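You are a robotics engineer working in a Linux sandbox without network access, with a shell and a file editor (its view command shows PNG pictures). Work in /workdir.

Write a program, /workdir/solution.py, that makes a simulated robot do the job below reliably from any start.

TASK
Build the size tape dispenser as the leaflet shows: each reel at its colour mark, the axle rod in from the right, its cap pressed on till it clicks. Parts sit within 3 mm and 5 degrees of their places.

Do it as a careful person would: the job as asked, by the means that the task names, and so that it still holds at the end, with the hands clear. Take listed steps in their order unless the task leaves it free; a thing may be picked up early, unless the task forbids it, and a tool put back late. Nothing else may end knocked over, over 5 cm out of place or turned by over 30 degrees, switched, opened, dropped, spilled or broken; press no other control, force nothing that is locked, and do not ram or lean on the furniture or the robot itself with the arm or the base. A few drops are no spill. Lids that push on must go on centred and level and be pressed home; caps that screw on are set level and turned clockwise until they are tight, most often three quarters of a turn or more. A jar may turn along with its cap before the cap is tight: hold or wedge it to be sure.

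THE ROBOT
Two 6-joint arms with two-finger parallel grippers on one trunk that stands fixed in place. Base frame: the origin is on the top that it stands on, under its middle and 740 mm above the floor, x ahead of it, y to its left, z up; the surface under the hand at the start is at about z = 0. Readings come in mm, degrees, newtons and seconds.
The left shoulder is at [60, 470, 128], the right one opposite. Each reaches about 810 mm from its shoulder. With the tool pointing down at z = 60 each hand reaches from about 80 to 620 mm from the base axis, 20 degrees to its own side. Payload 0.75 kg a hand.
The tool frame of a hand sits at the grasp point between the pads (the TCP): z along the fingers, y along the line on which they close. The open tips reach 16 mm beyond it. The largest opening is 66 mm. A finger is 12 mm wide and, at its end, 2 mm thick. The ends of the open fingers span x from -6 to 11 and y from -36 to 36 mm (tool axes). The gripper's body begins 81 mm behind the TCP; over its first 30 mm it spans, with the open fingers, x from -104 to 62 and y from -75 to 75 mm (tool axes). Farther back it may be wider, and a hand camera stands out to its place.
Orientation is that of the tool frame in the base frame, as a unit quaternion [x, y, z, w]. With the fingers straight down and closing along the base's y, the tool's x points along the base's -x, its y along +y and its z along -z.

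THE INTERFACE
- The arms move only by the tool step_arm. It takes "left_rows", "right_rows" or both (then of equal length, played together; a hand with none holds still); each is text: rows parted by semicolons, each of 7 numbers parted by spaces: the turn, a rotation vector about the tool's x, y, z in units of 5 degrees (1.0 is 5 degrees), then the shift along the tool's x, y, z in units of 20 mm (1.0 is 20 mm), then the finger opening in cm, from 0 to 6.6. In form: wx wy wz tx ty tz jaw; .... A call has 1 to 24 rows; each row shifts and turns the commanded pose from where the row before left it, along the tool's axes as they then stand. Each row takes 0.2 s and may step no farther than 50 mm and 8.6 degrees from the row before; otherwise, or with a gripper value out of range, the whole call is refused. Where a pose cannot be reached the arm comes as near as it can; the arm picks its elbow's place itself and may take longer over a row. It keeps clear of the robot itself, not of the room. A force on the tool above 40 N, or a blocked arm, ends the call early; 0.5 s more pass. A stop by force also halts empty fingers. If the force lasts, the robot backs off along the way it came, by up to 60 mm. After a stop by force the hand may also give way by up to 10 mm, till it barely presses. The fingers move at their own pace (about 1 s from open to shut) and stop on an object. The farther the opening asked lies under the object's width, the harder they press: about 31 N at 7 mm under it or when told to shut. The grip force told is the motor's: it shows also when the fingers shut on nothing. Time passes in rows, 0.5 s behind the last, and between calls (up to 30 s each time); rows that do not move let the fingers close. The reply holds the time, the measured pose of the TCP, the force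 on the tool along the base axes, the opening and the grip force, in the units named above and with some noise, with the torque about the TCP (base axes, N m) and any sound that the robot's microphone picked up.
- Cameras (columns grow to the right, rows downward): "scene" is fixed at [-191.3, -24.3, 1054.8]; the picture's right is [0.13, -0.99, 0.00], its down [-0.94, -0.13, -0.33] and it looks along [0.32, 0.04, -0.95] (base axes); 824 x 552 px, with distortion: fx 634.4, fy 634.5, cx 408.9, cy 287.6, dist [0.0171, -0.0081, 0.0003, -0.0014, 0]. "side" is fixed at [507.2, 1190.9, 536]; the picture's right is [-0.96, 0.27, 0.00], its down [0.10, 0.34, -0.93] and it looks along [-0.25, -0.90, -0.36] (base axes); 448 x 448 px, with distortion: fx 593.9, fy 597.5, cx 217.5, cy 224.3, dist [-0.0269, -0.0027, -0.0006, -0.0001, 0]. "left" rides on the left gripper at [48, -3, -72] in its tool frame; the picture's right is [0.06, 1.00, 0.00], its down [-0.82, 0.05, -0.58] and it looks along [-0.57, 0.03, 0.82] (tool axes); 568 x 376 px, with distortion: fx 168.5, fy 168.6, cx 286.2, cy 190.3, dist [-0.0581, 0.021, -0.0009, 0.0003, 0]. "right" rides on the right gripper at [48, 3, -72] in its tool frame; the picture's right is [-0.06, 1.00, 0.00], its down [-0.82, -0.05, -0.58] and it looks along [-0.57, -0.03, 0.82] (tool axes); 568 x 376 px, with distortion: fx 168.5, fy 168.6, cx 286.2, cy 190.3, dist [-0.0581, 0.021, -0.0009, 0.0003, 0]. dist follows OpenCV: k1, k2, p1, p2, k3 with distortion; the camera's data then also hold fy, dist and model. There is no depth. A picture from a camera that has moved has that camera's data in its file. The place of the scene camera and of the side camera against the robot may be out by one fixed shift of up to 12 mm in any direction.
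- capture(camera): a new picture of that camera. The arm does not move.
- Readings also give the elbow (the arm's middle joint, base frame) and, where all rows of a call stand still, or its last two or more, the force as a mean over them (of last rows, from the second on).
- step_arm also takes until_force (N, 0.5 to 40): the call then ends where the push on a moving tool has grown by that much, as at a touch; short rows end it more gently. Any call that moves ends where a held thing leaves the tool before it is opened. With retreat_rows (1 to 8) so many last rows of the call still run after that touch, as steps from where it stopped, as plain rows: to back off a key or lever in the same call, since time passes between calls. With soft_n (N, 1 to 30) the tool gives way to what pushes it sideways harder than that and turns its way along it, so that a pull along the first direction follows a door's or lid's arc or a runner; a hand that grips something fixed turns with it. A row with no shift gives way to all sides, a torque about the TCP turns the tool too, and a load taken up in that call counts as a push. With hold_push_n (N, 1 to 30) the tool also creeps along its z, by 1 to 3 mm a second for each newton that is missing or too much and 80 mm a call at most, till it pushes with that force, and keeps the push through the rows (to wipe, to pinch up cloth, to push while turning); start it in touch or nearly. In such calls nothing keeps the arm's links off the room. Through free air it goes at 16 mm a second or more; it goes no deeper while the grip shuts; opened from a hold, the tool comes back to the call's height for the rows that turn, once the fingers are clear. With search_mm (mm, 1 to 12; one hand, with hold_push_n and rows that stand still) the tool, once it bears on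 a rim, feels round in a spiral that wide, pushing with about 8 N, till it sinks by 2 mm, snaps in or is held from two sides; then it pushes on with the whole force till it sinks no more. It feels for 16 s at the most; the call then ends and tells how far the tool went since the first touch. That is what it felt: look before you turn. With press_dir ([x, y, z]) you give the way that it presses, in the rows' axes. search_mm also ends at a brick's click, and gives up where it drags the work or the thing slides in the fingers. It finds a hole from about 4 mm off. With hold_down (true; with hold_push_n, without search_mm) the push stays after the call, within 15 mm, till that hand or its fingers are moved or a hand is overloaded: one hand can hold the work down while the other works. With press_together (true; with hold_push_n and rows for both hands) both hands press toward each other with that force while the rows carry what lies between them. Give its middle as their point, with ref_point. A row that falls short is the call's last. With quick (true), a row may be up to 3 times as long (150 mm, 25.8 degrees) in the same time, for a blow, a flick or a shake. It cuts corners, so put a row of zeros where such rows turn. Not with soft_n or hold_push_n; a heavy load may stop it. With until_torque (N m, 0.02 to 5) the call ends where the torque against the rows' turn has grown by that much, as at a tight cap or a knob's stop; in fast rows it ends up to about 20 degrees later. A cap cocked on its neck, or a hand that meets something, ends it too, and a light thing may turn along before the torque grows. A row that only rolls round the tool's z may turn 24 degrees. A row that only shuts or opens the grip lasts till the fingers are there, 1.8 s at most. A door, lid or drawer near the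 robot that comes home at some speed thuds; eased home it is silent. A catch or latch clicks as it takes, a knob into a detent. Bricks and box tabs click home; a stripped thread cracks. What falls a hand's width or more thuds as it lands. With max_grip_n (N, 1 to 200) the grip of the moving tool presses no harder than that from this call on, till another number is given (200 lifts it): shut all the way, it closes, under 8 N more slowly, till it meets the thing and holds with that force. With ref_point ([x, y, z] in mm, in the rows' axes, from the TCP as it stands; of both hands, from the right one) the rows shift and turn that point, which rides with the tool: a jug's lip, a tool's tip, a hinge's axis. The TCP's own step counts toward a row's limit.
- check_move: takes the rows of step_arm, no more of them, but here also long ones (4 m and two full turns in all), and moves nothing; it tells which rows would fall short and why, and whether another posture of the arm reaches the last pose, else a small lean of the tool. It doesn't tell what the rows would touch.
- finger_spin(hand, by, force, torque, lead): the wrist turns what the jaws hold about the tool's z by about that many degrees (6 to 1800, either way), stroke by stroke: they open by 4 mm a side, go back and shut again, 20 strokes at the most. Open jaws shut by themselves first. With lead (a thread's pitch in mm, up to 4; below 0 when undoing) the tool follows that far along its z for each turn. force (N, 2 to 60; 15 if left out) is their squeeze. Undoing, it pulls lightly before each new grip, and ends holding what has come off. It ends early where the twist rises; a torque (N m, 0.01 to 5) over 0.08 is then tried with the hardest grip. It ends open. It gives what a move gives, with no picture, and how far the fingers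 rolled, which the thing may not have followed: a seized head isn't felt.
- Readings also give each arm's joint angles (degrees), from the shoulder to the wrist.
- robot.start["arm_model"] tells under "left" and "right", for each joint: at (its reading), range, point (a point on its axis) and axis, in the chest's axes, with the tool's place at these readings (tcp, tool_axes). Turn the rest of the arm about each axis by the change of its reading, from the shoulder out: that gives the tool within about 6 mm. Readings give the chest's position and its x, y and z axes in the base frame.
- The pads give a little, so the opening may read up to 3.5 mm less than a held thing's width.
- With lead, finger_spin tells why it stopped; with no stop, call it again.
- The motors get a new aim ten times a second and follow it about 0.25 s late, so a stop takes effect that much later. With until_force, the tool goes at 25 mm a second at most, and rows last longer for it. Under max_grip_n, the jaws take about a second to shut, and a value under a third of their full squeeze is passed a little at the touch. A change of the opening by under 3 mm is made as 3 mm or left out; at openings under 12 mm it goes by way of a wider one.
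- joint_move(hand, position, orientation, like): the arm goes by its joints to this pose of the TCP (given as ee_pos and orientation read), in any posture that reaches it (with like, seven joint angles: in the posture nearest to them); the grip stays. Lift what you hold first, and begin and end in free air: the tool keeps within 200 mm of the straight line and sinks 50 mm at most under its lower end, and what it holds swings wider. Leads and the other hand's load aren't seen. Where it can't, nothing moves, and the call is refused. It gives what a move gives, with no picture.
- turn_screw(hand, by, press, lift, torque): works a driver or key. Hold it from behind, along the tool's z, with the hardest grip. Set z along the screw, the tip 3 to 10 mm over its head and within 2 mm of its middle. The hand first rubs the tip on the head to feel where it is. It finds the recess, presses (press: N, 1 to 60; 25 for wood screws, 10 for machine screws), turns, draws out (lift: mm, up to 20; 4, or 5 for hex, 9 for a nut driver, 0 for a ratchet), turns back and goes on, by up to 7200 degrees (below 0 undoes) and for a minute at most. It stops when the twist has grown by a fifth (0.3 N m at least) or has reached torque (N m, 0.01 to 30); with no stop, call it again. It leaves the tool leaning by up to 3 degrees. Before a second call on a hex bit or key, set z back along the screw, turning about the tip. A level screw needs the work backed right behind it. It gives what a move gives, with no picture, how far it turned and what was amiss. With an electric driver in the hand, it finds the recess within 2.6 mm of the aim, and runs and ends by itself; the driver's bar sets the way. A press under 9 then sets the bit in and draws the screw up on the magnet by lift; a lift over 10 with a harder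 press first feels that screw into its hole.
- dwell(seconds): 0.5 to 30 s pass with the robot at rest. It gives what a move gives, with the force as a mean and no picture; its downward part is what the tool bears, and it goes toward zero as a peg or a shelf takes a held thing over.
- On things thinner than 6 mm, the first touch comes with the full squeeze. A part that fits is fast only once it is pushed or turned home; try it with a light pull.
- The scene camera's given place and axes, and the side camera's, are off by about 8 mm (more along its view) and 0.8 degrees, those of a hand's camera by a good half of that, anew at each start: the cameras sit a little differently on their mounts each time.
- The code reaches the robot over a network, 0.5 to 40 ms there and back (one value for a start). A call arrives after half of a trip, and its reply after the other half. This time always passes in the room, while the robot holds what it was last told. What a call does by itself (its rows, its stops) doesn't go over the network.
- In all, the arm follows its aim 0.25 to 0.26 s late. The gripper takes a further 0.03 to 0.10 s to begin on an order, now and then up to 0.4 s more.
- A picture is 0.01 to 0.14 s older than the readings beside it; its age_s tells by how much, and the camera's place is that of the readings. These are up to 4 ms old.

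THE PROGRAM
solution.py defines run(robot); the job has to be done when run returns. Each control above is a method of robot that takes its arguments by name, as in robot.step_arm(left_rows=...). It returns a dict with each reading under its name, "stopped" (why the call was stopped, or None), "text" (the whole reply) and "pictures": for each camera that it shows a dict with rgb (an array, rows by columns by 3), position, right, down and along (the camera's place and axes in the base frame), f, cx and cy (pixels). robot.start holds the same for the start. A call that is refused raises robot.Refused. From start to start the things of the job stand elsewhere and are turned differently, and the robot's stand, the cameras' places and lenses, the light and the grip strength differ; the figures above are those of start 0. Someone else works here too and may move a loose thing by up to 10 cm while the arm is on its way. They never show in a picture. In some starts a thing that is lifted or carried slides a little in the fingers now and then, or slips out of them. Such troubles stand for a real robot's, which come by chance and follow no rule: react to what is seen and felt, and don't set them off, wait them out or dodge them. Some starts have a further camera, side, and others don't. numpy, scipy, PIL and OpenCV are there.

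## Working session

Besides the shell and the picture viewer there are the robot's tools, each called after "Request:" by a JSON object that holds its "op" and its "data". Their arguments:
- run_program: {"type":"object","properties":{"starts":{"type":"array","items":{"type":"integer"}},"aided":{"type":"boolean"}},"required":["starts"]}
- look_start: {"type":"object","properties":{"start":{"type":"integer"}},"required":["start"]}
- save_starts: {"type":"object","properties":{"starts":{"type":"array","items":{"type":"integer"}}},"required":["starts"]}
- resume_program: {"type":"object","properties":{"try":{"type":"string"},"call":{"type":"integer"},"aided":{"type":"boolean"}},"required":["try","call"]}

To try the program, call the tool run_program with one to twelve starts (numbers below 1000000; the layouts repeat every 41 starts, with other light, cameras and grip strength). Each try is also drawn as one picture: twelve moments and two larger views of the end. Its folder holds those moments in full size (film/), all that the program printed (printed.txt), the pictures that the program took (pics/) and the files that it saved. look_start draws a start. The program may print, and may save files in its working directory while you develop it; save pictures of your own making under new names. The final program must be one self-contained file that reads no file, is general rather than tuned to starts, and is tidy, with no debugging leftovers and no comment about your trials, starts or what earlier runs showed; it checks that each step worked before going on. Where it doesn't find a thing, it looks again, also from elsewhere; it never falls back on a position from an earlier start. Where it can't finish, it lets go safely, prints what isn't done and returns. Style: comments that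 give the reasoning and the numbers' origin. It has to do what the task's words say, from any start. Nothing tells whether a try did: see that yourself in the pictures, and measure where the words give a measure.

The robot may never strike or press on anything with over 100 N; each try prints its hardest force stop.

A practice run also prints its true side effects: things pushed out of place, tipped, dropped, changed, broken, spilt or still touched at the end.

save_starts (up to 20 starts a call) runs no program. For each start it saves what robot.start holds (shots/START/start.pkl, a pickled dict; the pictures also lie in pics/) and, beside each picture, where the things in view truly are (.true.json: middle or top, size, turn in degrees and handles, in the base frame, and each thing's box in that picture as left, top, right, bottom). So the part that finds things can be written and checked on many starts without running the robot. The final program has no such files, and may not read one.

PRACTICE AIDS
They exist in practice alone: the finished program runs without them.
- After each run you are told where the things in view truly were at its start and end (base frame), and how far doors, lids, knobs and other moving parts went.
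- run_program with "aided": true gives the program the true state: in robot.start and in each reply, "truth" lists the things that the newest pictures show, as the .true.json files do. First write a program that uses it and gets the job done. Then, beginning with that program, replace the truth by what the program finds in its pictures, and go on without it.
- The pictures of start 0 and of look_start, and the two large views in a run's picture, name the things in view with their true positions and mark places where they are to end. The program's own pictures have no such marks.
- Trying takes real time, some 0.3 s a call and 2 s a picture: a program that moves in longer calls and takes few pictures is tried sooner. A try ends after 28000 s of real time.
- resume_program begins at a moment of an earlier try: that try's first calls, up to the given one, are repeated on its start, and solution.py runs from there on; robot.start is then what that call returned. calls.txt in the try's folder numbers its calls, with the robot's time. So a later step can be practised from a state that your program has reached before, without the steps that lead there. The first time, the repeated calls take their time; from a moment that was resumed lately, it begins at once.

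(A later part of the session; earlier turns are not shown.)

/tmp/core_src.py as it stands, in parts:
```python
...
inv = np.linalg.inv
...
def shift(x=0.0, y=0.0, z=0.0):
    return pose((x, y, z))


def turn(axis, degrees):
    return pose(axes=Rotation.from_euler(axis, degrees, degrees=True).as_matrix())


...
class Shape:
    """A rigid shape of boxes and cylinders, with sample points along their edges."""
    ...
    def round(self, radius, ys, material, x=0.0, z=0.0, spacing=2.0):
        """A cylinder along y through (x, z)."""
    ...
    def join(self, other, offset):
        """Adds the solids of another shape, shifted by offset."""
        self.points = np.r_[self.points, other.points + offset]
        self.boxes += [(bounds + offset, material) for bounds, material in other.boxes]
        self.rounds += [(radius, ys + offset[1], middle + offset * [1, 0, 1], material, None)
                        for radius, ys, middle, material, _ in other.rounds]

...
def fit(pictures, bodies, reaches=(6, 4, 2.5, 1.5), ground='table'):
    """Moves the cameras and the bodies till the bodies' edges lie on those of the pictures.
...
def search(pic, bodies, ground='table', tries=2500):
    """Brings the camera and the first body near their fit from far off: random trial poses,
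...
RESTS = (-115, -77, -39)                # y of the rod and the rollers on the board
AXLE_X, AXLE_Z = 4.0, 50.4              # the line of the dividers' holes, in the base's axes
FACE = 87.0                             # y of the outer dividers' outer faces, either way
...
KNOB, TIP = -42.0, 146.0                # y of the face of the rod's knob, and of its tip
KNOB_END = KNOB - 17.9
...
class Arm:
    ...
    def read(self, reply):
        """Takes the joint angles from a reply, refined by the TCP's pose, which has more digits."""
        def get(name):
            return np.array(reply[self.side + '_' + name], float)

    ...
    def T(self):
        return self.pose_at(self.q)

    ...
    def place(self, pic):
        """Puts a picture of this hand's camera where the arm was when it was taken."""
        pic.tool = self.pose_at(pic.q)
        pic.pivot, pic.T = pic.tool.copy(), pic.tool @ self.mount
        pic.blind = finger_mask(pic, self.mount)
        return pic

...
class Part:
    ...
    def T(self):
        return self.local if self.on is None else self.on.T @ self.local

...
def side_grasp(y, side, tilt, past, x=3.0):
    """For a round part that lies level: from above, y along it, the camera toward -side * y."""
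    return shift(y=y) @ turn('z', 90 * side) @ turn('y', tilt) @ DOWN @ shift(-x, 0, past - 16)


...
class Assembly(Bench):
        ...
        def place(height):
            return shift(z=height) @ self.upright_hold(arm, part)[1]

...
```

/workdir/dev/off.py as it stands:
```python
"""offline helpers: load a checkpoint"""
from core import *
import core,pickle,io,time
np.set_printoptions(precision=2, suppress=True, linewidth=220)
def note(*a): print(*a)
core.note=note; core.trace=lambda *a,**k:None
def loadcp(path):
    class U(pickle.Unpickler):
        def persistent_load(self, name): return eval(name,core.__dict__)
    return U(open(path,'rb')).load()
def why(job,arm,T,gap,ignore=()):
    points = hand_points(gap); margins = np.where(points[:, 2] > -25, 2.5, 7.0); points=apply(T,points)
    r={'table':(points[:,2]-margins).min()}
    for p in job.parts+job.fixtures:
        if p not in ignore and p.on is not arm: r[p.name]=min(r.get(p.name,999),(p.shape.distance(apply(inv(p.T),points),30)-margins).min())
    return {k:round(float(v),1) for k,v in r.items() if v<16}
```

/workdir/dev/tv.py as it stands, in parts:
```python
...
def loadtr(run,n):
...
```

```bash
cd /workdir; awk -F'[][ ]' '$2>=530 && $2<=730' runs/029_start45/log.txt | grep -v -E "check (div|red|yel|gre|blu)|checkpoint|fit (div|red|yel|gre|blu)|base\+(div|red|yel|gre|blu)|hint" | cut -c1-190 | head -70
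```

```text
[530 763s]   #104 base BAS217/75 DIV53/88 DIV184/88 red157/91
[530 763s] pushed 14 13.67 [  -0.24 -174.33   -0.16    0.15    0.      0.22] base [ 0.25  0.02 -0.07 -0.02 -0.03  0.01] [-3.2 -7.2 -1.6]
[533 767s]   #105 base BAS215/75 DIV52/86 DIV187/88 red158/91
[533 767s] pushed 30 29.50 [   0.22 -158.5     0.32    0.18    0.      0.06] base [-0.05 -0.04 -0.05  0.02  0.01  0.  ] [-3.8 -7.5 -1.1]
[536 771s]   #106 base BAS215/74 DIV50/84 DIV186/88 red157/92
[536 771s] pushed 56 55.33 [   0.62 -132.67   -0.01    0.05    0.      0.21] base [-0.07  0.01 -0.06  0.01  0.06 -0.01] [-4.1 -7.9 -0.7]
[539 775s]   #107 base BAS215/75 DIV51/84 DIV189/88 red158/91
[539 775s] pushed 76 74.41 [   0.9  -113.59   -0.28   -0.04   -0.      0.32] base [-0.14  0.03  0.06 -0.01 -0.06 -0.09] [-3.4 -7.8 -1.2]
[542 779s]   #108 base BAS212/75 DIV51/88 DIV188/88 red159/92
[542 779s] pushed 98 96.65 [  0.57 -91.35   0.24   0.03   0.     0.22] base [-0.04  0.11 -0.49  0.01  0.05  0.02] [-2.8 -9.  -1.4]
[545 784s]   #109 base BAS215/75 DIV51/82 DIV187/89 red158/90
[545 784s] pushed 124 122.71 [  0.19 -65.29  -0.63  -0.05  -0.     0.39] base [ 0.12  0.01  0.14  0.   -0.02  0.01] [-4.7 -9.1 -0.1]
[554 794s]   #110 base BAS216/74 DIV52/88 DIV184/87 red156/91
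[556 797s]   #111 base+rod BAS116/75 DIV2/0 DIV3/0 DIV3/100 ROD20/70
[556 797s] fit rod 0.70 [-0.05 -2.48 -0.29  0.14 -0.   -0.01]
[561 801s]   #112 base BAS211/74 DIV52/82 DIV185/88 red154/92
[561 801s] pushed 140 140.59 [-3.9 -6.5  0.5]
[564 805s]   #113 base BAS215/75 DIV52/82 DIV188/87 red154/91
[564 805s] pushed 160 158.60 [-4.2 -7.   0.5]
[567 810s]   #114 base BAS216/75 DIV51/74 DIV188/89 red153/89
[567 810s] pushed 180.00 178.47 [-3.4 -8.5  0.8]
[570 813s]   #115 base BAS219/77 DIV50/82 DIV184/89 red171/90 ROD10/0
[570 813s] pushed 189.00 187.14 [-3.6 -8.1  1.2]
[577 828s]   #116 base+rod BAS94/53 DIV138/89 DIV105/94 DIV89/94 DIV49/95 DIV10/90 yel25/100 gre113/97 blu148/98 ROD63/33
[577 828s]   #117 rod ROD67/61
[577 828s] wider rod [ 1.31  1.07 -3.53  0.51  0.    0.73]
[577 828s] fit rod 0.61 [ 1.36 -0.37 -3.57  0.52  0.    0.75]
[577 828s] check rod True [ 1.36 -1.23 -3.57  0.52  0.    0.75]
[577 828s] TROUBLE the rod does not sit right
[613 901s]   #127 base+rod BAS118/39 DIV151/76 DIV122/85 DIV82/93 DIV60/98 DIV29/96 red1/0 yel38/100 gre96/83 blu135/91 ROD70/51
[613 901s]   #128 rod ROD63/52
[613 901s] fit rod 0.51 [-0.19 -1.12 -0.15  0.02  0.   -0.04]
[613 901s] check rod True [ 1.19 -2.35 -3.73  0.54  0.    0.71]
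[614 908s]    reply step_arm {'right hand out of reach, approached as far as the arm can': 'row 18 (row 18: the arm would meet the other arm; short by 6.0 mm and 1.0 degrees)'}
[615 909s]    reply step_arm {'right hand out of reach, approached as far as the arm can': 'row 1 (row 1: the arm would meet the other arm; short by 27.0 mm and 2.0 degrees)'}
[616 910s]    reply step_arm {'left hand out of reach, approached as far as the arm can': 'row 1 (row 1: the arm would meet the other arm; short by 16.0 mm and 4.0 degrees)'}
[617 911s]    reply step_arm {'left hand out of reach, approached as far as the arm can': 'row 1 (row 1: the arm would meet the other arm; short by 19.0 mm and 7.0 degrees)'}
[619 912s]   #129 base BAS110/37 DIV144/86 DIV107/93 DIV95/94 DIV63/100 DIV34/94 red4/0 yel46/100 gre90/81 blu142/96 ROD68/52
[621 916s]   #130 base+rod BAS187/65 DIV59/67 DIV13/100 ROD37/5
[621 916s]   #131 base+rod BAS182/65 DIV58/68 DIV14/100 ROD40/15
[621 916s]   #132 base+rod BAS183/66 DIV55/70 DIV12/100 ROD30/3
[621 916s] TROUBLE the base is not where it was
[624 928s]    reply step_arm {'left hand out of reach, approached as far as the arm can': 'row 1 (row 1: the arm would meet the other arm; short by 22.0 mm and 1.0 degrees)'}
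[626 932s] spot base [(0.22, array([266.,  78.]), 3), (0.18, array([266., 120.]), 3), (0.17, array([ 354., -167.]), -41)]
[626 932s]   #133 base BAS487/23 DIV83/16 DIV71/74 DIV57/77 DIV78/80 DIV85/88 red86/75 yel86/53 gre85/65 blu95/21 ROD67/34
[626 932s]   #134 base BAS481/16 DIV40/67 DIV49/69 DIV71/73 DIV81/88 DIV95/12 red103/2 yel94/73 gre90/28 blu95/49 ROD53/9
[626 932s]   #135 base BAS494/4 DIV59/0 DIV59/1 DIV81/4 DIV81/0 DIV99/2 red104/0 yel100/0 gre77/0 blu100/0 ROD56/0
[626 932s]   #136 base BAS563/5 DIV57/0 DIV53/0 DIV74/0 DIV88/2 DIV105/0 red100/4 yel96/0 gre82/0 blu101/0 ROD55/0
[626 932s]   #137 base BAS553/4 DIV100/6 DIV81/0 DIV98/4 DIV74/0 DIV102/5 red92/0 yel93/0 gre86/0 blu101/0 ROD71/11
[626 932s] edges []
[626 932s] spot base [(0.23, array([268.,  80.]), 3), (0.21, array([ 278., -276.]), 27), (0.21, array([ 390., -210.]), -1)]
[626 932s]   #138 base BAS454/24 DIV82/18 DIV77/72 DIV57/77 DIV76/81 DIV86/87 red86/75 yel87/59 gre81/65 blu96/21 ROD64/34
[626 932s]   #139 base BAS414/3 DIV119/5 DIV99/15 DIV105/8 DIV99/1 DIV107/1 red86/0 yel83/14 gre85/17 blu78/2 ROD31/0
[626 932s]   #140 base BAS553/19 DIV99/22 DIV99/1 DIV94/1 DIV90/0 DIV91/30 red90/0 yel101/0 gre101/0 blu98/0 ROD37/0
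[626 932s]   #141 base BAS317/4 DIV104/1 DIV109/14 DIV97/5 DIV100/5 DIV102/6 red80/5 yel74/4 gre78/7 blu78/2 ROD33/0
[626 932s] edges []
[629 965s] spot base [(0.15, array([246., 120.]), 3), (0.14, array([249.,  72.]), 3), (0.13, array([242., 170.]), 3)]
[629 965s]   #142 base BAS268/45 DIV128/86 DIV126/91 DIV109/88 DIV30/100 DIV37/2 red117/3 yel117/62 gre140/46 blu101/79 ROD22/63
[629 965s]   #143 base BAS299/75 DIV81/98 DIV118/94 DIV121/87 DIV105/94 DIV53/100 red119/65 yel132/60 gre102/79 blu56/85 ROD18/66
[629 965s]   #144 base BAS166/36 DIV117/90 DIV111/84 DIV35/100 DIV39/12 DIV1/0 yel111/1 gre142/43 blu134/44 ROD21/57
[629 965s] edges [(np.float64(0.59), array([260., 120.]), 3), (np.float64(0.8), array([262.,  78.]), 3)]
[659 1036s]   #154 base+rod BAS118/37 DIV156/75 DIV117/85 DIV83/93 DIV59/98 DIV29/96 red1/0 yel37/100 gre98/86 blu140/92 ROD69/39
[659 1036s]   #155 rod ROD70/40
[659 1036s] fit rod 0.39 [ 0.06 -2.01  0.02 -0.02  0.    0.01]
[659 1036s] check rod False [ 1.19 -2.35 -3.73  0.54  0.    0.71]
[660 1044s]    reply step_arm {'right hand out of reach, approached as far as the arm can': 'row 18 (row 18: the arm would meet the other arm; short by 16.0 mm and 3.0 degrees)'}
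[661 1045s]    reply step_arm {'right hand out of reach, approached as far as the arm can': 'row 1 (row 1: the arm would meet the other arm; short by 29.0 mm and 2.0 degrees)'}
[662 1045s]    reply step_arm {'left hand out of reach, approached as far as the arm can': 'row 1 (row 1: the arm would meet the other arm; short by 18.0 mm and 4.0 degrees)'}
[663 1046s]    reply step_arm {'left hand out of reach, approached as far as the arm can': 'row 1 (row 1: the arm would meet the other arm; short by 19.0 mm and 7.0 degrees)'}
[665 1047s]   #156 base BAS112/42 DIV150/82 DIV103/94 DIV89/92 DIV63/98 DIV35/94 red4/0 yel47/100 gre94/78 blu147/96 ROD68/36
```

```bash
cd /workdir; awk -F'[][ ]' '$2>=120 && $2<=235' runs/029_start54/log.txt | cut -c1-150 | head -70
```

```text
[124 241s] took divider 5.00
[131 248s]   #51 base+divider BAS711/92 DIV85/30
[131 248s]   #52 divider DIV64/67
[131 248s] wider divider [-5.96  0.26 -5.03  0.48 -6.8   0.19]
[131 248s] fit divider 0.67 [-7.11  0.27 -5.78  0.48 -7.8   0.27]
[134 251s]   #53 base+divider BAS691/88 DIV63/61
[134 251s] fit divider 0.62 [-0.09  0.    0.36  0.01  0.06  0.06]
[140 257s] miss [-0.27 -0.1  11.76  0.09  0.02  0.  ]
[141 258s] miss [-0.62 -0.11  9.55  0.03  0.12 -0.14]
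[142 259s] miss [-0.65 -0.05  8.9   0.    0.15 -0.14]
[146 262s]   #54 base+divider BAS707/84 DIV45/31
[146 262s]   #55 divider DIV48/41
[146 262s] fit divider 0.31 [-0.21 -0.07  0.06  0.08  0.08  0.04]
[149 266s] miss [-0.34  0.45 11.2   0.11 -0.06  0.19]
[150 267s] miss [-0.46 -0.04  9.26  0.1  -0.06  0.04]
[151 268s] miss [-0.24 -0.06  9.36  0.2   0.09 -0.04]
[155 271s]   #56 base+divider BAS678/89 DIV63/53
[155 271s]   #57 divider DIV63/58
[155 271s] fit divider 0.54 [-0.34 -0.05  0.25  0.07 -0.05  0.08]
[161 277s] miss [-0.02  1.69 14.45  0.41 -0.32  0.06]
[162 278s] miss [ 0.11  1.14 14.44  0.25 -0.31  0.02]
[163 279s] miss [ 0.25  1.12 14.16 -0.03 -0.12  0.18]
[167 282s]   #58 base+divider BAS702/85 DIV64/56
[167 282s] fit divider 0.56 [-0.04  0.17  0.26 -0.15  0.22 -0.22]
[172 286s]   #59 base+divider BAS681/89 DIV43/34
[172 286s]   #60 divider DIV45/48
[172 286s] fit divider 0.35 [-0.79 -0.1   0.08  0.1  -0.18  0.05]
[177 291s] miss [ 0.3   0.65 12.8   0.26 -0.23  0.2 ]
[178 292s] miss [ 0.05  0.31 12.71  0.2  -0.19  0.19]
[179 294s] miss [-0.09  0.18 12.5   0.16 -0.14  0.19]
[183 297s]   #61 base+divider BAS696/88 DIV51/50
[183 297s]   #62 divider DIV58/53
[183 297s] fit divider 0.51 [-0.41 -0.08  0.12  0.07 -0.19  0.06]
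[186 300s] miss [ 2.26  0.66 12.7   0.02 -0.32 -0.14]
[187 301s] miss [ 1.67  1.18 11.84  0.05 -0.29  0.06]
[188 302s] miss [ 0.54  1.31 10.74 -0.07 -0.15  0.15]
[192 305s]   #63 base+divider BAS677/88 DIV63/46
[192 305s]   #64 divider DIV63/55
[192 305s] fit divider 0.46 [ 0.39 -0.02 -0.34  0.01  0.06  0.04]
[196 310s] miss [-1.11  0.35 10.11 -0.16 -0.09  0.29]
[197 311s] miss [-1.68  0.61  9.6  -0.21 -0.08  0.23]
[198 312s] miss [-1.5   0.6   9.41 -0.21 -0.09  0.22]
[202 315s]   #65 base+divider BAS687/88 DIV58/44
[202 315s]   #66 divider DIV56/66
[202 315s] wider divider [11.67 -0.4   2.16 -0.62 -7.83 -0.11]
[202 315s] fit divider 0.66 [12.1  -0.42  1.64 -0.6  -7.75 -0.09]
[206 319s]   #67 base+divider BAS858/89 DIV62/66
[206 319s] fit divider 0.66 [ 0.14 -0.   -0.02  0.03 -0.19 -0.02]
[209 323s] miss [-0.1   3.32 15.49  0.31 -0.34  0.19]
[210 324s] miss [-0.33  2.08 15.65  0.34  0.06 -0.12]
[211 325s] miss [-0.44  2.19 15.53  0.19  0.22 -0.11]
[215 328s]   #68 base+divider BAS844/89 DIV61/70
[215 328s] fit divider 0.70 [ 0.17  0.03  0.31 -0.03 -0.57  0.07]
[218 332s] miss [ 0.76 -1.14 15.57  0.35 -0.34 -0.1 ]
[219 333s] miss [ 0.16 -1.73 14.91  0.28 -0.15 -0.14]
[220 334s] miss [ 0.05 -1.62 14.79  0.12  0.02 -0.13]
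[222 336s] TROUBLE the divider does not enter its slot
[231 351s]   #69 base+divider BAS798/92 DIV62/30
[231 351s]   #70 divider DIV62/67
[231 351s] wider divider [  5.31  -0.01  -2.11  -0.4  -10.77   0.37]
[231 351s] fit divider 0.68 [  5.94  -0.02  -2.25  -0.38 -10.63   0.39]
[234 354s]   #71 base+divider BAS756/91 DIV70/62
[234 354s] fit divider 0.63 [ 0.05 -0.02 -0.17  0.03 -0.06 -0.07]
```

```bash
cd /workdir; python - <<'E'
import glob,re,numpy as np
for f in sorted(glob.glob('runs/02[0-9]*/log.txt')):
    took=0;out=[]
    for l in open(f):
        if 'took' in l: last=l.split('took')[1].strip()
        m=re.search(r'\[(\d+) \d+s\] fit (\w+)( reel)? (\S+) \[(.*)\]',l)
        if m:
            v=np.array(m[5].split(),float)
            if float(m[4])>0.5 and (np.abs(v[:3]).max()>3.5): out.append('%s %s %s'%(m[1],m[2],v.round().astype(int).tolist()))
        if 'DROPPED' in l: out.append(l.strip()[:40])
    print(f[5:-8],'; '.join(out)[:600])
E
grep -l "left the tool" runs/*/log.txt runs/*/printed.txt 2>/dev/null
```

```text
020_start8 
021_start8 
022_start8 
023_start8 
024_start8 
025_start8 
026_start0 
026_start1 
026_start11 
026_start16 
026_start2 
026_start4 
026_start6 
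026_start9 
027_start11 
028_start1 414 green [-6, 0, 0, 0, 0, 0]; 470 blue [4, -1, 0, 0, 0, -1]
028_start2 419 yellow [6, 1, 1, 0, 0, 0]; 539 blue [6, 0, 1, 0, 0, 0]; 646 cap [1, -4, 0, 0, 0, 1]
029_start41 268 red [7, 1, 0, 0, 0, 1]; 351 yellow [6, 0, 0, 0, 0, 0]; 543 rod [0, 8, -6, 2, 0, 0]
029_start44 280 red [0, -1, -5, 0, 0, 0]; 404 green [-4, 0, 0, 0, 0, -1]; [412 582s] DROPPED green reel [ 181.5  -
029_start45 417 green [-7, 0, 0, 0, 0, 0]; 577 rod [1, 0, -4, 1, 0, 1]
029_start46 400 green [5, 0, -1, 0, 0, 0]; 431 blue [-4, -2, -1, 0, 0, 1]; 454 blue [5, 1, -1, 0, 0, 0]; 599 rod [0, -5, 0, 0, 0, 0]
029_start47 378 green [2, -3, -6, -1, 0, 0]; 648 cap [1, -4, -1, 0, 0, 1]
029_start48 458 green [-5, 1, 0, 0, 0, 0]; 469 green [0, 0, -4, -3, 0, 0]; 514 blue [4, 0, 1, 0, 0, 0]; 597 rod [0, -4, -1, 0, 0, 0]; 617 rod [1, -3, -5, 1, 0, 0]; 794 rod [4, -3, -6, 2, 0, 0]; 806 rod [-2, -4, 1, -1, 0, -1]
029_start49 108 divider [0, 0, -7, 1, -1, 0]; 208 divider [-3, 0, -10, 0, 1, 0]; 236 divider [4, 0, 6, 0, -7, 0]; 288 divider [3, -1, 4, -2, -4, 0]; 403 red [4, 0, 0, 0, 0, 0]; 451 yellow [0, -2, -4, 2, 0, 0]; 460 yellow [7, 0, 0, 0, 0, 0]; 558 green [0, 0, -7, -1, 0, 0]
029_start51 119 divider [0, -1, 6, 0, -8, 0]; 302 red [0, -8, 0, 0, 0, 0]; 411 yellow [5, 0, 0, 0, 0, 0]; 466 green [-5, 0, 0, 0, 0, -1]; 600 rod [0, -4, 0, 0, 0, 0]; 734 roller [-1, 2, -6, -3, 0, -1]; 801 roller [2, 4, -1, 0, 0, 1]; 923 roller [2, 8, -6, 2, 0, 1]; 937 roller [1, -5, 5, 4, 0, 0]
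029_start52 369 red [0, -2, -4, 1, 0, 0]; [386 542s] DROPPED red reel [184.97 227.; 573 green [-6, 1, -1, 0, 0, 0]
029_start53 330 red [-4, 0, 0, 0, 0, 0]; 396 yellow [0, 0, -5, -8, 0, 0]; 443 green [-4, 0, -1, 0, 0, 0]; 453 green [0, 0, -4, -3, 0, 0]; 497 blue [-5, -1, -1, 0, 0, 0]; 1169 cap [0, -8, -1, -4, 0, -1]
029_start54 131 divider [-7, 0, -6, 0, -8, 0]; 202 divider [12, 0, 2, -1, -8, 0]; 231 divider [6, 0, -2, 0, -11, 0]; 811 red [0, -4, 1, 0, 0, 0]; 906 yellow [0, 0, -6, 1, 0, 0]; 977 green [6, 1, -2, 0, 0, 1]
029_start55 407 green [6, 0, -2, 0, 0, 0]; 823 roller [3, 7, -5, 2, 0, 2]; 876 cap [-4, 3, 6, 10, 0, 4]; 888 cap [0, -3, -5, -9, 0, -4]; 934 roller [3, 4, -3, 1, 0, 2]
runs/029_start44/log.txt
runs/029_start52/log.txt
runs/029_start44/printed.txt
runs/029_start52/printed.txt
```

```bash
cd /workdir; python - <<'E'
import glob,re,numpy as np
for f in sorted(glob.glob('runs/029*/log.txt')):
    n={};out=[];tk=0
    for l in open(f):
        m=re.search(r'\[(\d+) \d+s\] took (\w+)',l)
        if m: n[m[2]]=n.get(m[2],0)+1; tk=int(m[1])
        m=re.search(r'\[(\d+) \d+s\] fit (\w+) reel (\S+) \[(.*)\]',l)
        if m:
            v=np.array(m[4].split(),float)
            if float(m[3])>0.5 and v[2]<-2.5: out.append('%s(+%d) %s grasp%d %s'%(m[1],int(m[1])-tk,m[2],n.get(m[2],0),v.round().astype(int).tolist()))
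    print(f[5:-8],'; '.join(out)[:600])
E
awk -F'[][ ]' '$2>=365 && $2<=425' runs/029_start52/log.txt | grep -v hint | cut -c1-170; cat runs/029_start52/printed.txt | tail -12 | cut -c1-300
```

```text
029_start41 
029_start44 280(+8) red grasp2 [0, -1, -5, 0, 0, 0]
029_start45 
029_start46 
029_start47 378(+26) green grasp0 [2, -3, -6, -1, 0, 0]
029_start48 469(+6) green grasp2 [0, 0, -4, -3, 0, 0]
029_start49 451(+9) yellow grasp1 [0, -2, -4, 2, 0, 0]; 558(+8) green grasp1 [0, 0, -7, -1, 0, 0]
029_start51 
029_start52 369(+8) red grasp2 [0, -2, -4, 1, 0, 0]
029_start53 396(+6) yellow grasp2 [0, 0, -5, -8, 0, 0]; 453(+6) green grasp2 [0, 0, -4, -3, 0, 0]
029_start54 906(+9) yellow grasp1 [0, 0, -6, 1, 0, 0]
029_start55 
[369 523s]   #89 red reel red211/98
[369 523s] fit red reel 0.99 [-0.   -2.14 -3.69  0.68  0.    0.14]
[374 527s] lowered [ 0.25 -0.62 -0.56 -0.34  0.04 -0.11] [-0.8 -2.3  6.8]
[379 533s]   #90 red reel red250/84
[379 533s] fit red reel 0.85 [-1.43  0.18 -0.06 -0.03 -0.   -0.1 ]
[383 538s] took red reel 54.00
[385 540s]    reply step_arm {'stopped': 'stopped in row 2 (left hand): the held thing left the tool; the commanded pose is now the measured one', 'stopped in row 2 (left
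[385 540s] TROUBLE the left arm was stopped: stopped in row 2 (left hand): the held thing left the tool; the commanded pose is now the measured one
[386 542s] DROPPED red reel [184.97 227.92  96.19]
[391 550s] spot red reel []
[391 550s] spot red reel []
[394 554s] spot red reel [(np.float64(0.38), array([208., 218.]), -180), (np.float64(0.37), array([198., 238.]), -15)]
[398 561s]   #91 base+divider BAS151/36 DIV104/84 DIV107/82 DIV82/90 DIV42/95 DIV6/100
[398 561s] fit divider 0.85 [-0.44 -0.06  0.7  -0.    0.14  0.02]
[398 561s] check divider True [-0.44 -0.06  0.7  -0.    0.14  0.02]
[398 561s] checkpoint divider
[401 565s]   #92 base+divider BAS179/57 DIV105/89 DIV124/80 DIV116/85 DIV100/96 DIV53/98
[401 565s] fit divider 0.81 [ 0.07 -0.31  0.27 -0.    0.32 -0.02]
[401 565s] check divider True [ 0.07 -0.31  0.27 -0.    0.32 -0.02]
[401 565s] checkpoint divider
[404 569s]   #93 base+divider BAS235/38 DIV152/69 DIV69/89 DIV122/77 DIV117/85 DIV100/90
[404 569s] fit divider 0.77 [0.01 0.01 0.53 0.17 0.35 0.01]
[404 569s] check divider True [0.01 0.01 0.53 0.17 0.35 0.01]
[404 569s] checkpoint divider
[407 573s]   #94 base+divider BAS267/41 DIV122/72 DIV137/72 DIV102/91 DIV125/84 DIV117/81
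[407 573s] fit divider 0.84 [-0.08  0.01  0.58  0.11  0.42  0.03]
[407 573s] check divider True [-0.08  0.01  0.58  0.11  0.42  0.03]
[407 573s] checkpoint divider
[410 577s]   #95 base+divider BAS123/47 DIV82/84 DIV133/88 DIV149/69 DIV94/89 DIV127/85
[410 577s] fit divider 0.85 [-1.02  0.36 -0.24  0.04 -0.    0.06]
[410 577s] check divider True [-1.02  0.36 -0.24  0.04 -0.    0.06]
[410 577s] checkpoint divider
[415 590s] spot red reel [(np.float64(0.33), array([202., 228.]), -180), (np.float64(0.29), array([224., 236.]), -180), (np.float64(0.28), array([198., 202.]), -165)]
[415 590s]   #96 red reel+board red262/81
[415 590s] fit red reel 0.82 [-0.94 -0.38 -0.03  0.    0.    0.07]
[421 600s] spot red reel []
[421 600s] TROUBLE the red reel is not where it was
[841] TROUBLE the rod is not seen in the dividers
[886] TROUBLE the rod is not seen in the dividers
[931] TROUBLE the rod is not seen in the dividers
[1162] TROUBLE the base is not where it was
[1216] TROUBLE the base is not where it was
[1250] TROUBLE the base is not where it was
[1396] TROUBLE the base is not where it was
[1551] TROUBLE the base is not where it was
[1670] TROUBLE the base is not where it was
Giving up: the base is not where it was.
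The left hand could not be put away: there is no free place for the cap.
Not seen in place: divider, divider, divider, divider, divider, red reel, yellow reel, green reel, blue reel, rod, cap, roller, roller. 1675 2711.3
```

```bash
cd /workdir; cat dev/core.py | head -40; cd dev; cat > t.py <<'E'
from tv import *
import re,glob
np.set_printoptions(precision=2, suppress=True, linewidth=220)
K=Shape().round(11.8, (KNOB_END + 1.2, KNOB - 1), 'knob', spacing=1.5).round(3.9, (KNOB - 1, TIP - 11), 'steel',spacing=None)
for f in sorted(glob.glob('/workdir/runs/02[89]*/log.txt')):
    run=f.split('/')[-2];L=open(f).read().split('\n');done=0
    for i,l in enumerate(L):
        if 'check rod' in l and done<2:
            n=[re.search(r'#(\d+) base\+rod',x) for x in L[:i]];n=int([m for m in n if m][-1][1]);done+=1
            out=[]
            for dy in (0,-15,12):
                pics,bodies,d=loadtr(run,n)
                b=[b for b in bodies if b.name in('ROD','?') and len(b.shape.rounds)==3 and not b.shape.boxes and b.shape.rounds[0][0]>11 and b.shape.rounds[0][0]<12][0]
                base=bodies[0]
                y=(inv(base.T)@b.T)[1,3]
                b.shape=K;b.T=base.T@shift(AXLE_X,y+dy,AXLE_Z-0.4);b.on=None
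                for o in bodies: o.used=o is b;o.sigma=np.zeros(6)
                b.sigma=np.array([0.7,12,0.5,0.2,0,0.3])*2.5
                search(pics[0],[b]+[o for o in bodies if o is not b]);fit(pics,bodies,(7,5,3,2,1.5))
                out.append('%d/%.2f %s'%(b.seen,b.match,((inv(base.T)@b.T)[:3,3]-[AXLE_X,-FACE-KNOB,AXLE_Z-0.4]).round(1)))
            print(run,n,l.split('rod')[1][:28],*out,sep=' | ')
E
python t.py
```

```text
import glob,types,sys
src=''.join(open(f).read() for f in sorted(glob.glob('/workdir/src/[1-9]*.py')))
open('/tmp/core_src.py','w').write(src)
exec(compile(src,'/tmp/core_src.py','exec'),globals())
def overlay(pic,bodies,sc=3,box=None,ground='table',gain=1.3):
    owner,points,across,step=visible_edges(pic,bodies,ground)
    uv=pic.project(points);off,w=nearest_edges(pic,uv,across,step,1.5)
    if box is None:
        lo=np.maximum(uv.min(0)-15,0).astype(int);hi=np.minimum(uv.max(0)+15,[pic.width,pic.height]).astype(int)
    else: lo=np.array(box[:2]);hi=np.array(box[2:])
    im=cv2.resize(pic.rgb[lo[1]:hi[1],lo[0]:hi[0]],None,fx=sc,fy=sc,interpolation=cv2.INTER_CUBIC)
    im=np.ascontiguousarray((255*(im/255.)**(1/gain)).astype(np.uint8))
    for p,o,k in zip((uv-lo+.5)*sc-.5,off,w):
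        c=(0,255,0) if k>.3 and abs(o)<.9 else (255,0,255)
        cv2.circle(im,(int(p[0]*16),int(p[1]*16)),16,c,-1,cv2.LINE_AA,4)
    return im
028_start1 | 105 |  True [ 0.21 -3.83  0.07 -0. | 55/0.58 [ 0.8 -1.5  0. ] | 57/0.58 [ 1.1 -1.1 -1.7] | 60/0.62 [-2.  -5.6 -0.1]
028_start1 | 116 |  True [-0.03 -1.57 -0.06 -0. | 70/0.54 [ 0.6 -0.4 -0.9] | 70/0.54 [ 1.   0.1 -1.3] | 70/0.37 [ 0.7 -6.4 -1.3]
028_start2 | 126 |  True [ 0.31 -1.28  0.07  0. | 54/0.59 [ 0.7 -2.2 -0.9] | 56/0.50 [-0.3 -2.2 -0.2] | 55/0.58 [ 1.1 37.5 -0.2]
029_start41 | 118 |  True [ 0.09 -0.21 -0.01  0. | 47/0.66 [ 0.5 -1.  -1.2] | 47/0.60 [-2.1 -1.3  1.6] | 60/0.57 [ 3.7 38.1 -0.1]
029_start45 | 116 |  True [ 1.36 -1.23 -3.57  0. | 62/0.58 [ 0.  -2.2 -0.3] | 63/0.56 [ 0.4 -2.3 -0.1] | 63/0.33 [ 2.7 42.9 -0. ]
029_start45 | 127 |  True [ 1.19 -2.35 -3.73  0. | 63/0.52 [ 0.3 -1.8 -1.6] | 65/0.58 [ 0.9 -1.6 -2.1] | 66/0.50 [-1.8 -6.8  0.7]
029_start46 | 120 |  True [ 0.29 -0.66  0.04 -0. | 62/0.53 [ 0.7 -4.  -1. ] | 62/0.71 [ 0.4 -0.8 -2.6] | 67/0.46 [-0.4 40.5  0.7]
029_start47 | 123 |  False [ 0.   -0.78 -0.   -0 | 55/0.69 [ 0.6 -1.5 -0.7] | 57/0.65 [ 0.5 -1.5 -0.9] | 55/0.40 [ 5.9 36.8 -1.5]
029_start47 | 134 |  True [-0.15  0.66 -0.09  0. | 59/0.71 [ 0.6 -0.5 -1.1] | 58/0.71 [ 0.6 -0.5 -1. ] | 49/0.67 [ 4.6 36.1  1.7]
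029_start48 | 122 |  True [ 0.61 -3.63 -4.51  0. | 60/0.73 [-0.9 -4.4 -0.8] | 66/0.55 [ 0.2 -3.4 -1.9] | 65/0.42 [-0.1 41.4 -1. ]
029_start48 | 133 |  True [ 0.69 -3.86 -4.53  0. | 64/0.83 [-2.4 -4.9  1. ] | 60/0.62 [-0.9 -4.7 -0.9] | 49/0.88 [ 0.5 41.3 -0.9]
029_start49 | 144 |  True [-0.19 -1.66 -0.13  0. | 58/0.84 [ 0.8 -0.2 -1.6] | 61/0.75 [ 0.9 -0.3 -0.5] | 65/0.45 [ 3.  42.8 -0.1]
029_start51 | 113 |  True [ 0.02 -0.94 -0.02  0. | 66/0.86 [ 0.1  0.5 -0.8] | 67/0.79 [ 0.1  0.9 -2.4] | 63/0.49 [-0.3 -5.9 -0.5]
029_start51 | 148 |  True [ 0.09 -2.19 -0.02  0. | 66/0.64 [ 0.5  0.2 -2. ] | 33/0.36 [-0.2 13.9  0.2] | 66/0.47 [-0.3 -6.6 -2.3]
029_start52 | 149 |  False [  0.   -64.28   0.   | 64/0.84 [ -1.3 -64.5  -1.7] | 64/0.80 [ -0.5 -64.6  -2.7] | 61/0.82 [ -0.5 -64.8  -3.3]
029_start52 | 163 |  False [  0.   -64.28   0.   | 59/0.78 [ -0.2 -64.4  -2.6] | 60/0.83 [ -0.8 -64.3  -2.2] | 60/0.83 [ -0.7 -64.3  -1.9]
029_start53 | 117 |  False [  0.   -65.67   0.   | 62/0.92 [ -0.1 -67.2  -0.3] | 64/0.84 [  0.5 -67.3  -1.9] | 62/0.87 [  0.3 -67.7  -1.9]
029_start53 | 131 |  False [ -0.   -65.67  -0.   | 60/0.85 [  0.7 -67.5  -1.7] | 60/0.88 [ -0.3 -67.2  -1.1] | 62/0.84 [  0.3 -67.7  -2.1]
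029_start54 | 200 |  True [-0.52 -4.81 -0.25  0. | 61/0.74 [-0.8 -3.2 -0.3] | 60/0.73 [-1.  -3.1 -0.3] | 60/0.62 [-0.9 -6.2 -0.3]
029_start54 | 230 |  True [ 0.05 -1.75  0.01  0. | 61/0.67 [ 0.8 -2.7 -1.7] | 62/0.63 [ 0.5 -2.9 -0.7] | 62/0.61 [ 6.  42.3 -0.8]
029_start55 | 112 |  False [  0.  -64.4  -0.   - | 60/0.83 [  1.3 -66.9  -1.7] | 60/0.87 [  0.7 -67.1  -1.9] | 62/0.87 [  0.5 -67.   -2.1]
029_start55 | 126 |  False [ -0.  -64.4  -0.   - | 61/0.89 [  1.3 -66.9  -2.6] | 62/0.85 [  0.4 -67.   -2.5] | 63/0.83 [  0.4 -66.8  -2.1]
```

```bash
cd /workdir/dev; ls ../runs/029_start41/cp_* | tail -4; cat > t.py <<'E'
from off import *
import glob
job=loadcp(sorted(glob.glob('/workdir/runs/029_start41/cp_*'))[-3])
for part in job.rollers:
  for past in (4.5,7,9):
    for tilt in (0,-15,-30,-42,15,30):
        G=side_grasp(21,1,tilt,past)
        print(part.place[0,3],past,tilt,why(job,job.left,job.base.T@part.place@G,18,[part]),'| board',why(job,job.right,part.T@G,20,[part]) if part is job.rollers[0] else '')
  break
for past in (5.5,9,12):
  for tilt in (-18,-24,-12):
    G=side_grasp(0,1,tilt,past);T=job.board.T@shift(-43, RESTS[0], 26) @ turn('z', -90)
    print('rod',past,tilt,why(job,job.right,T@G,26,[job.rod]),inv(inv(G))[:3,3])
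p=job.reels['red']
for past in (2.5,4,6,8,10):
    print(past,why(job,job.left,job.base.T@p.place@side_grasp(0,1,0,past,0.5),54,[p]))
E
python t.py; grep -h "took roller" -A3 ../runs/029_start4[1567]/log.txt | grep -c .
```

```text
../runs/029_start41/cp_0626_green.pkl
../runs/029_start41/cp_0629_blue.pkl
../runs/029_start41/cp_0658_roller.pkl
../runs/029_start41/cp_0684_roller.pkl
41.0 4.5 0 {'divider': 5.7, 'yellow reel': 5.1} | board {'board': 11.0, 'roller': 15.8}
41.0 4.5 -15 {'divider': 3.9, 'yellow reel': 4.4} | board {'board': 9.6, 'roller': 14.5}
41.0 4.5 -30 {'divider': 2.0, 'yellow reel': 3.8, 'green reel': 14.5} | board {'board': 8.6, 'roller': 13.2}
41.0 4.5 -42 {'divider': -2.1, 'yellow reel': 3.5, 'green reel': 9.7} | board {'board': 8.1, 'roller': 10.5}
41.0 4.5 15 {'divider': 2.4, 'yellow reel': 4.4} | board {'board': 9.6, 'roller': 14.4}
41.0 4.5 30 {'divider': 0.7, 'red reel': 12.6, 'yellow reel': 3.8} | board {'board': 8.6, 'roller': 12.2}
41.0 7 0 {'divider': 5.0, 'yellow reel': 3.7} | board {'board': 8.5, 'roller': 14.6}
41.0 7 -15 {'divider': 4.5, 'yellow reel': 2.9} | board {'table': 15.2, 'board': 7.2, 'roller': 13.6}
41.0 7 -30 {'divider': 0.3, 'yellow reel': 2.5, 'green reel': 13.4} | board {'table': 14.4, 'board': 6.4, 'roller': 11.8}
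41.0 7 -42 {'divider': -3.2, 'yellow reel': 2.4, 'green reel': 9.2} | board {'table': 14.3, 'board': 6.3, 'roller': 9.6}
41.0 7 15 {'divider': 3.0, 'yellow reel': 2.9} | board {'table': 15.2, 'board': 7.2, 'roller': 13.5}
41.0 7 30 {'divider': -1.2, 'red reel': 11.6, 'yellow reel': 2.5} | board {'table': 14.4, 'board': 6.4, 'roller': 10.9}
41.0 9 0 {'divider': 5.0, 'yellow reel': 2.5} | board {'table': 14.5, 'board': 6.5, 'roller': 13.8}
41.0 9 -15 {'divider': 3.6, 'yellow reel': 1.8} | board {'table': 13.3, 'board': 5.3, 'roller': 13.1}
41.0 9 -30 {'divider': -1.5, 'yellow reel': 1.5, 'green reel': 12.8} | board {'table': 12.7, 'board': 4.7, 'roller': 10.8}
41.0 9 -42 {'divider': -3.3, 'yellow reel': 1.6, 'green reel': 9.2} | board {'table': 12.8, 'board': 4.8, 'roller': 9.0}
41.0 9 15 {'divider': 2.1, 'yellow reel': 1.8} | board {'table': 13.3, 'board': 5.3, 'roller': 12.9}
41.0 9 30 {'divider': -3.0, 'red reel': 10.9, 'yellow reel': 1.5} | board {'table': 12.7, 'board': 4.7, 'roller': 10.0}
rod 5.5 -18 {'board': 2.3, 'roller': 11.1} [-0.   -0.39 10.91]
rod 5.5 -24 {'board': 2.3, 'roller': 10.7} [-0.   -1.53 10.81]
rod 5.5 -12 {'board': 2.4, 'roller': 11.7} [ 0.    0.75 10.89]
rod 9 -18 {'table': 13.1, 'board': 1.6, 'roller': 10.1} [0.   0.69 7.58]
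rod 9 -24 {'table': 12.8, 'board': 0.5, 'roller': 9.6} [-0.   -0.11  7.62]
rod 9 -12 {'table': 13.4, 'board': 2.8, 'roller': 10.4} [0.   1.48 7.47]
rod 12 -18 {'table': 10.2, 'board': 0.1, 'roller': 8.8} [0.   1.62 4.73]
rod 12 -24 {'table': 10.1, 'board': -0.1, 'roller': 7.8} [0.   1.11 4.87]
rod 12 -12 {'table': 10.5, 'board': 0.8, 'roller': 9.7} [0.   2.1  4.54]
2.5 {'divider': 0.0}
4 {'divider': -0.0, 'yellow reel': 15.8}
6 {'base': 14.8, 'divider': 0.0, 'yellow reel': 15.4}
8 {'base': 12.8, 'divider': 0.0, 'yellow reel': 15.0}
10 {'base': 10.9, 'divider': -1.4, 'yellow reel': 14.7}
44
```

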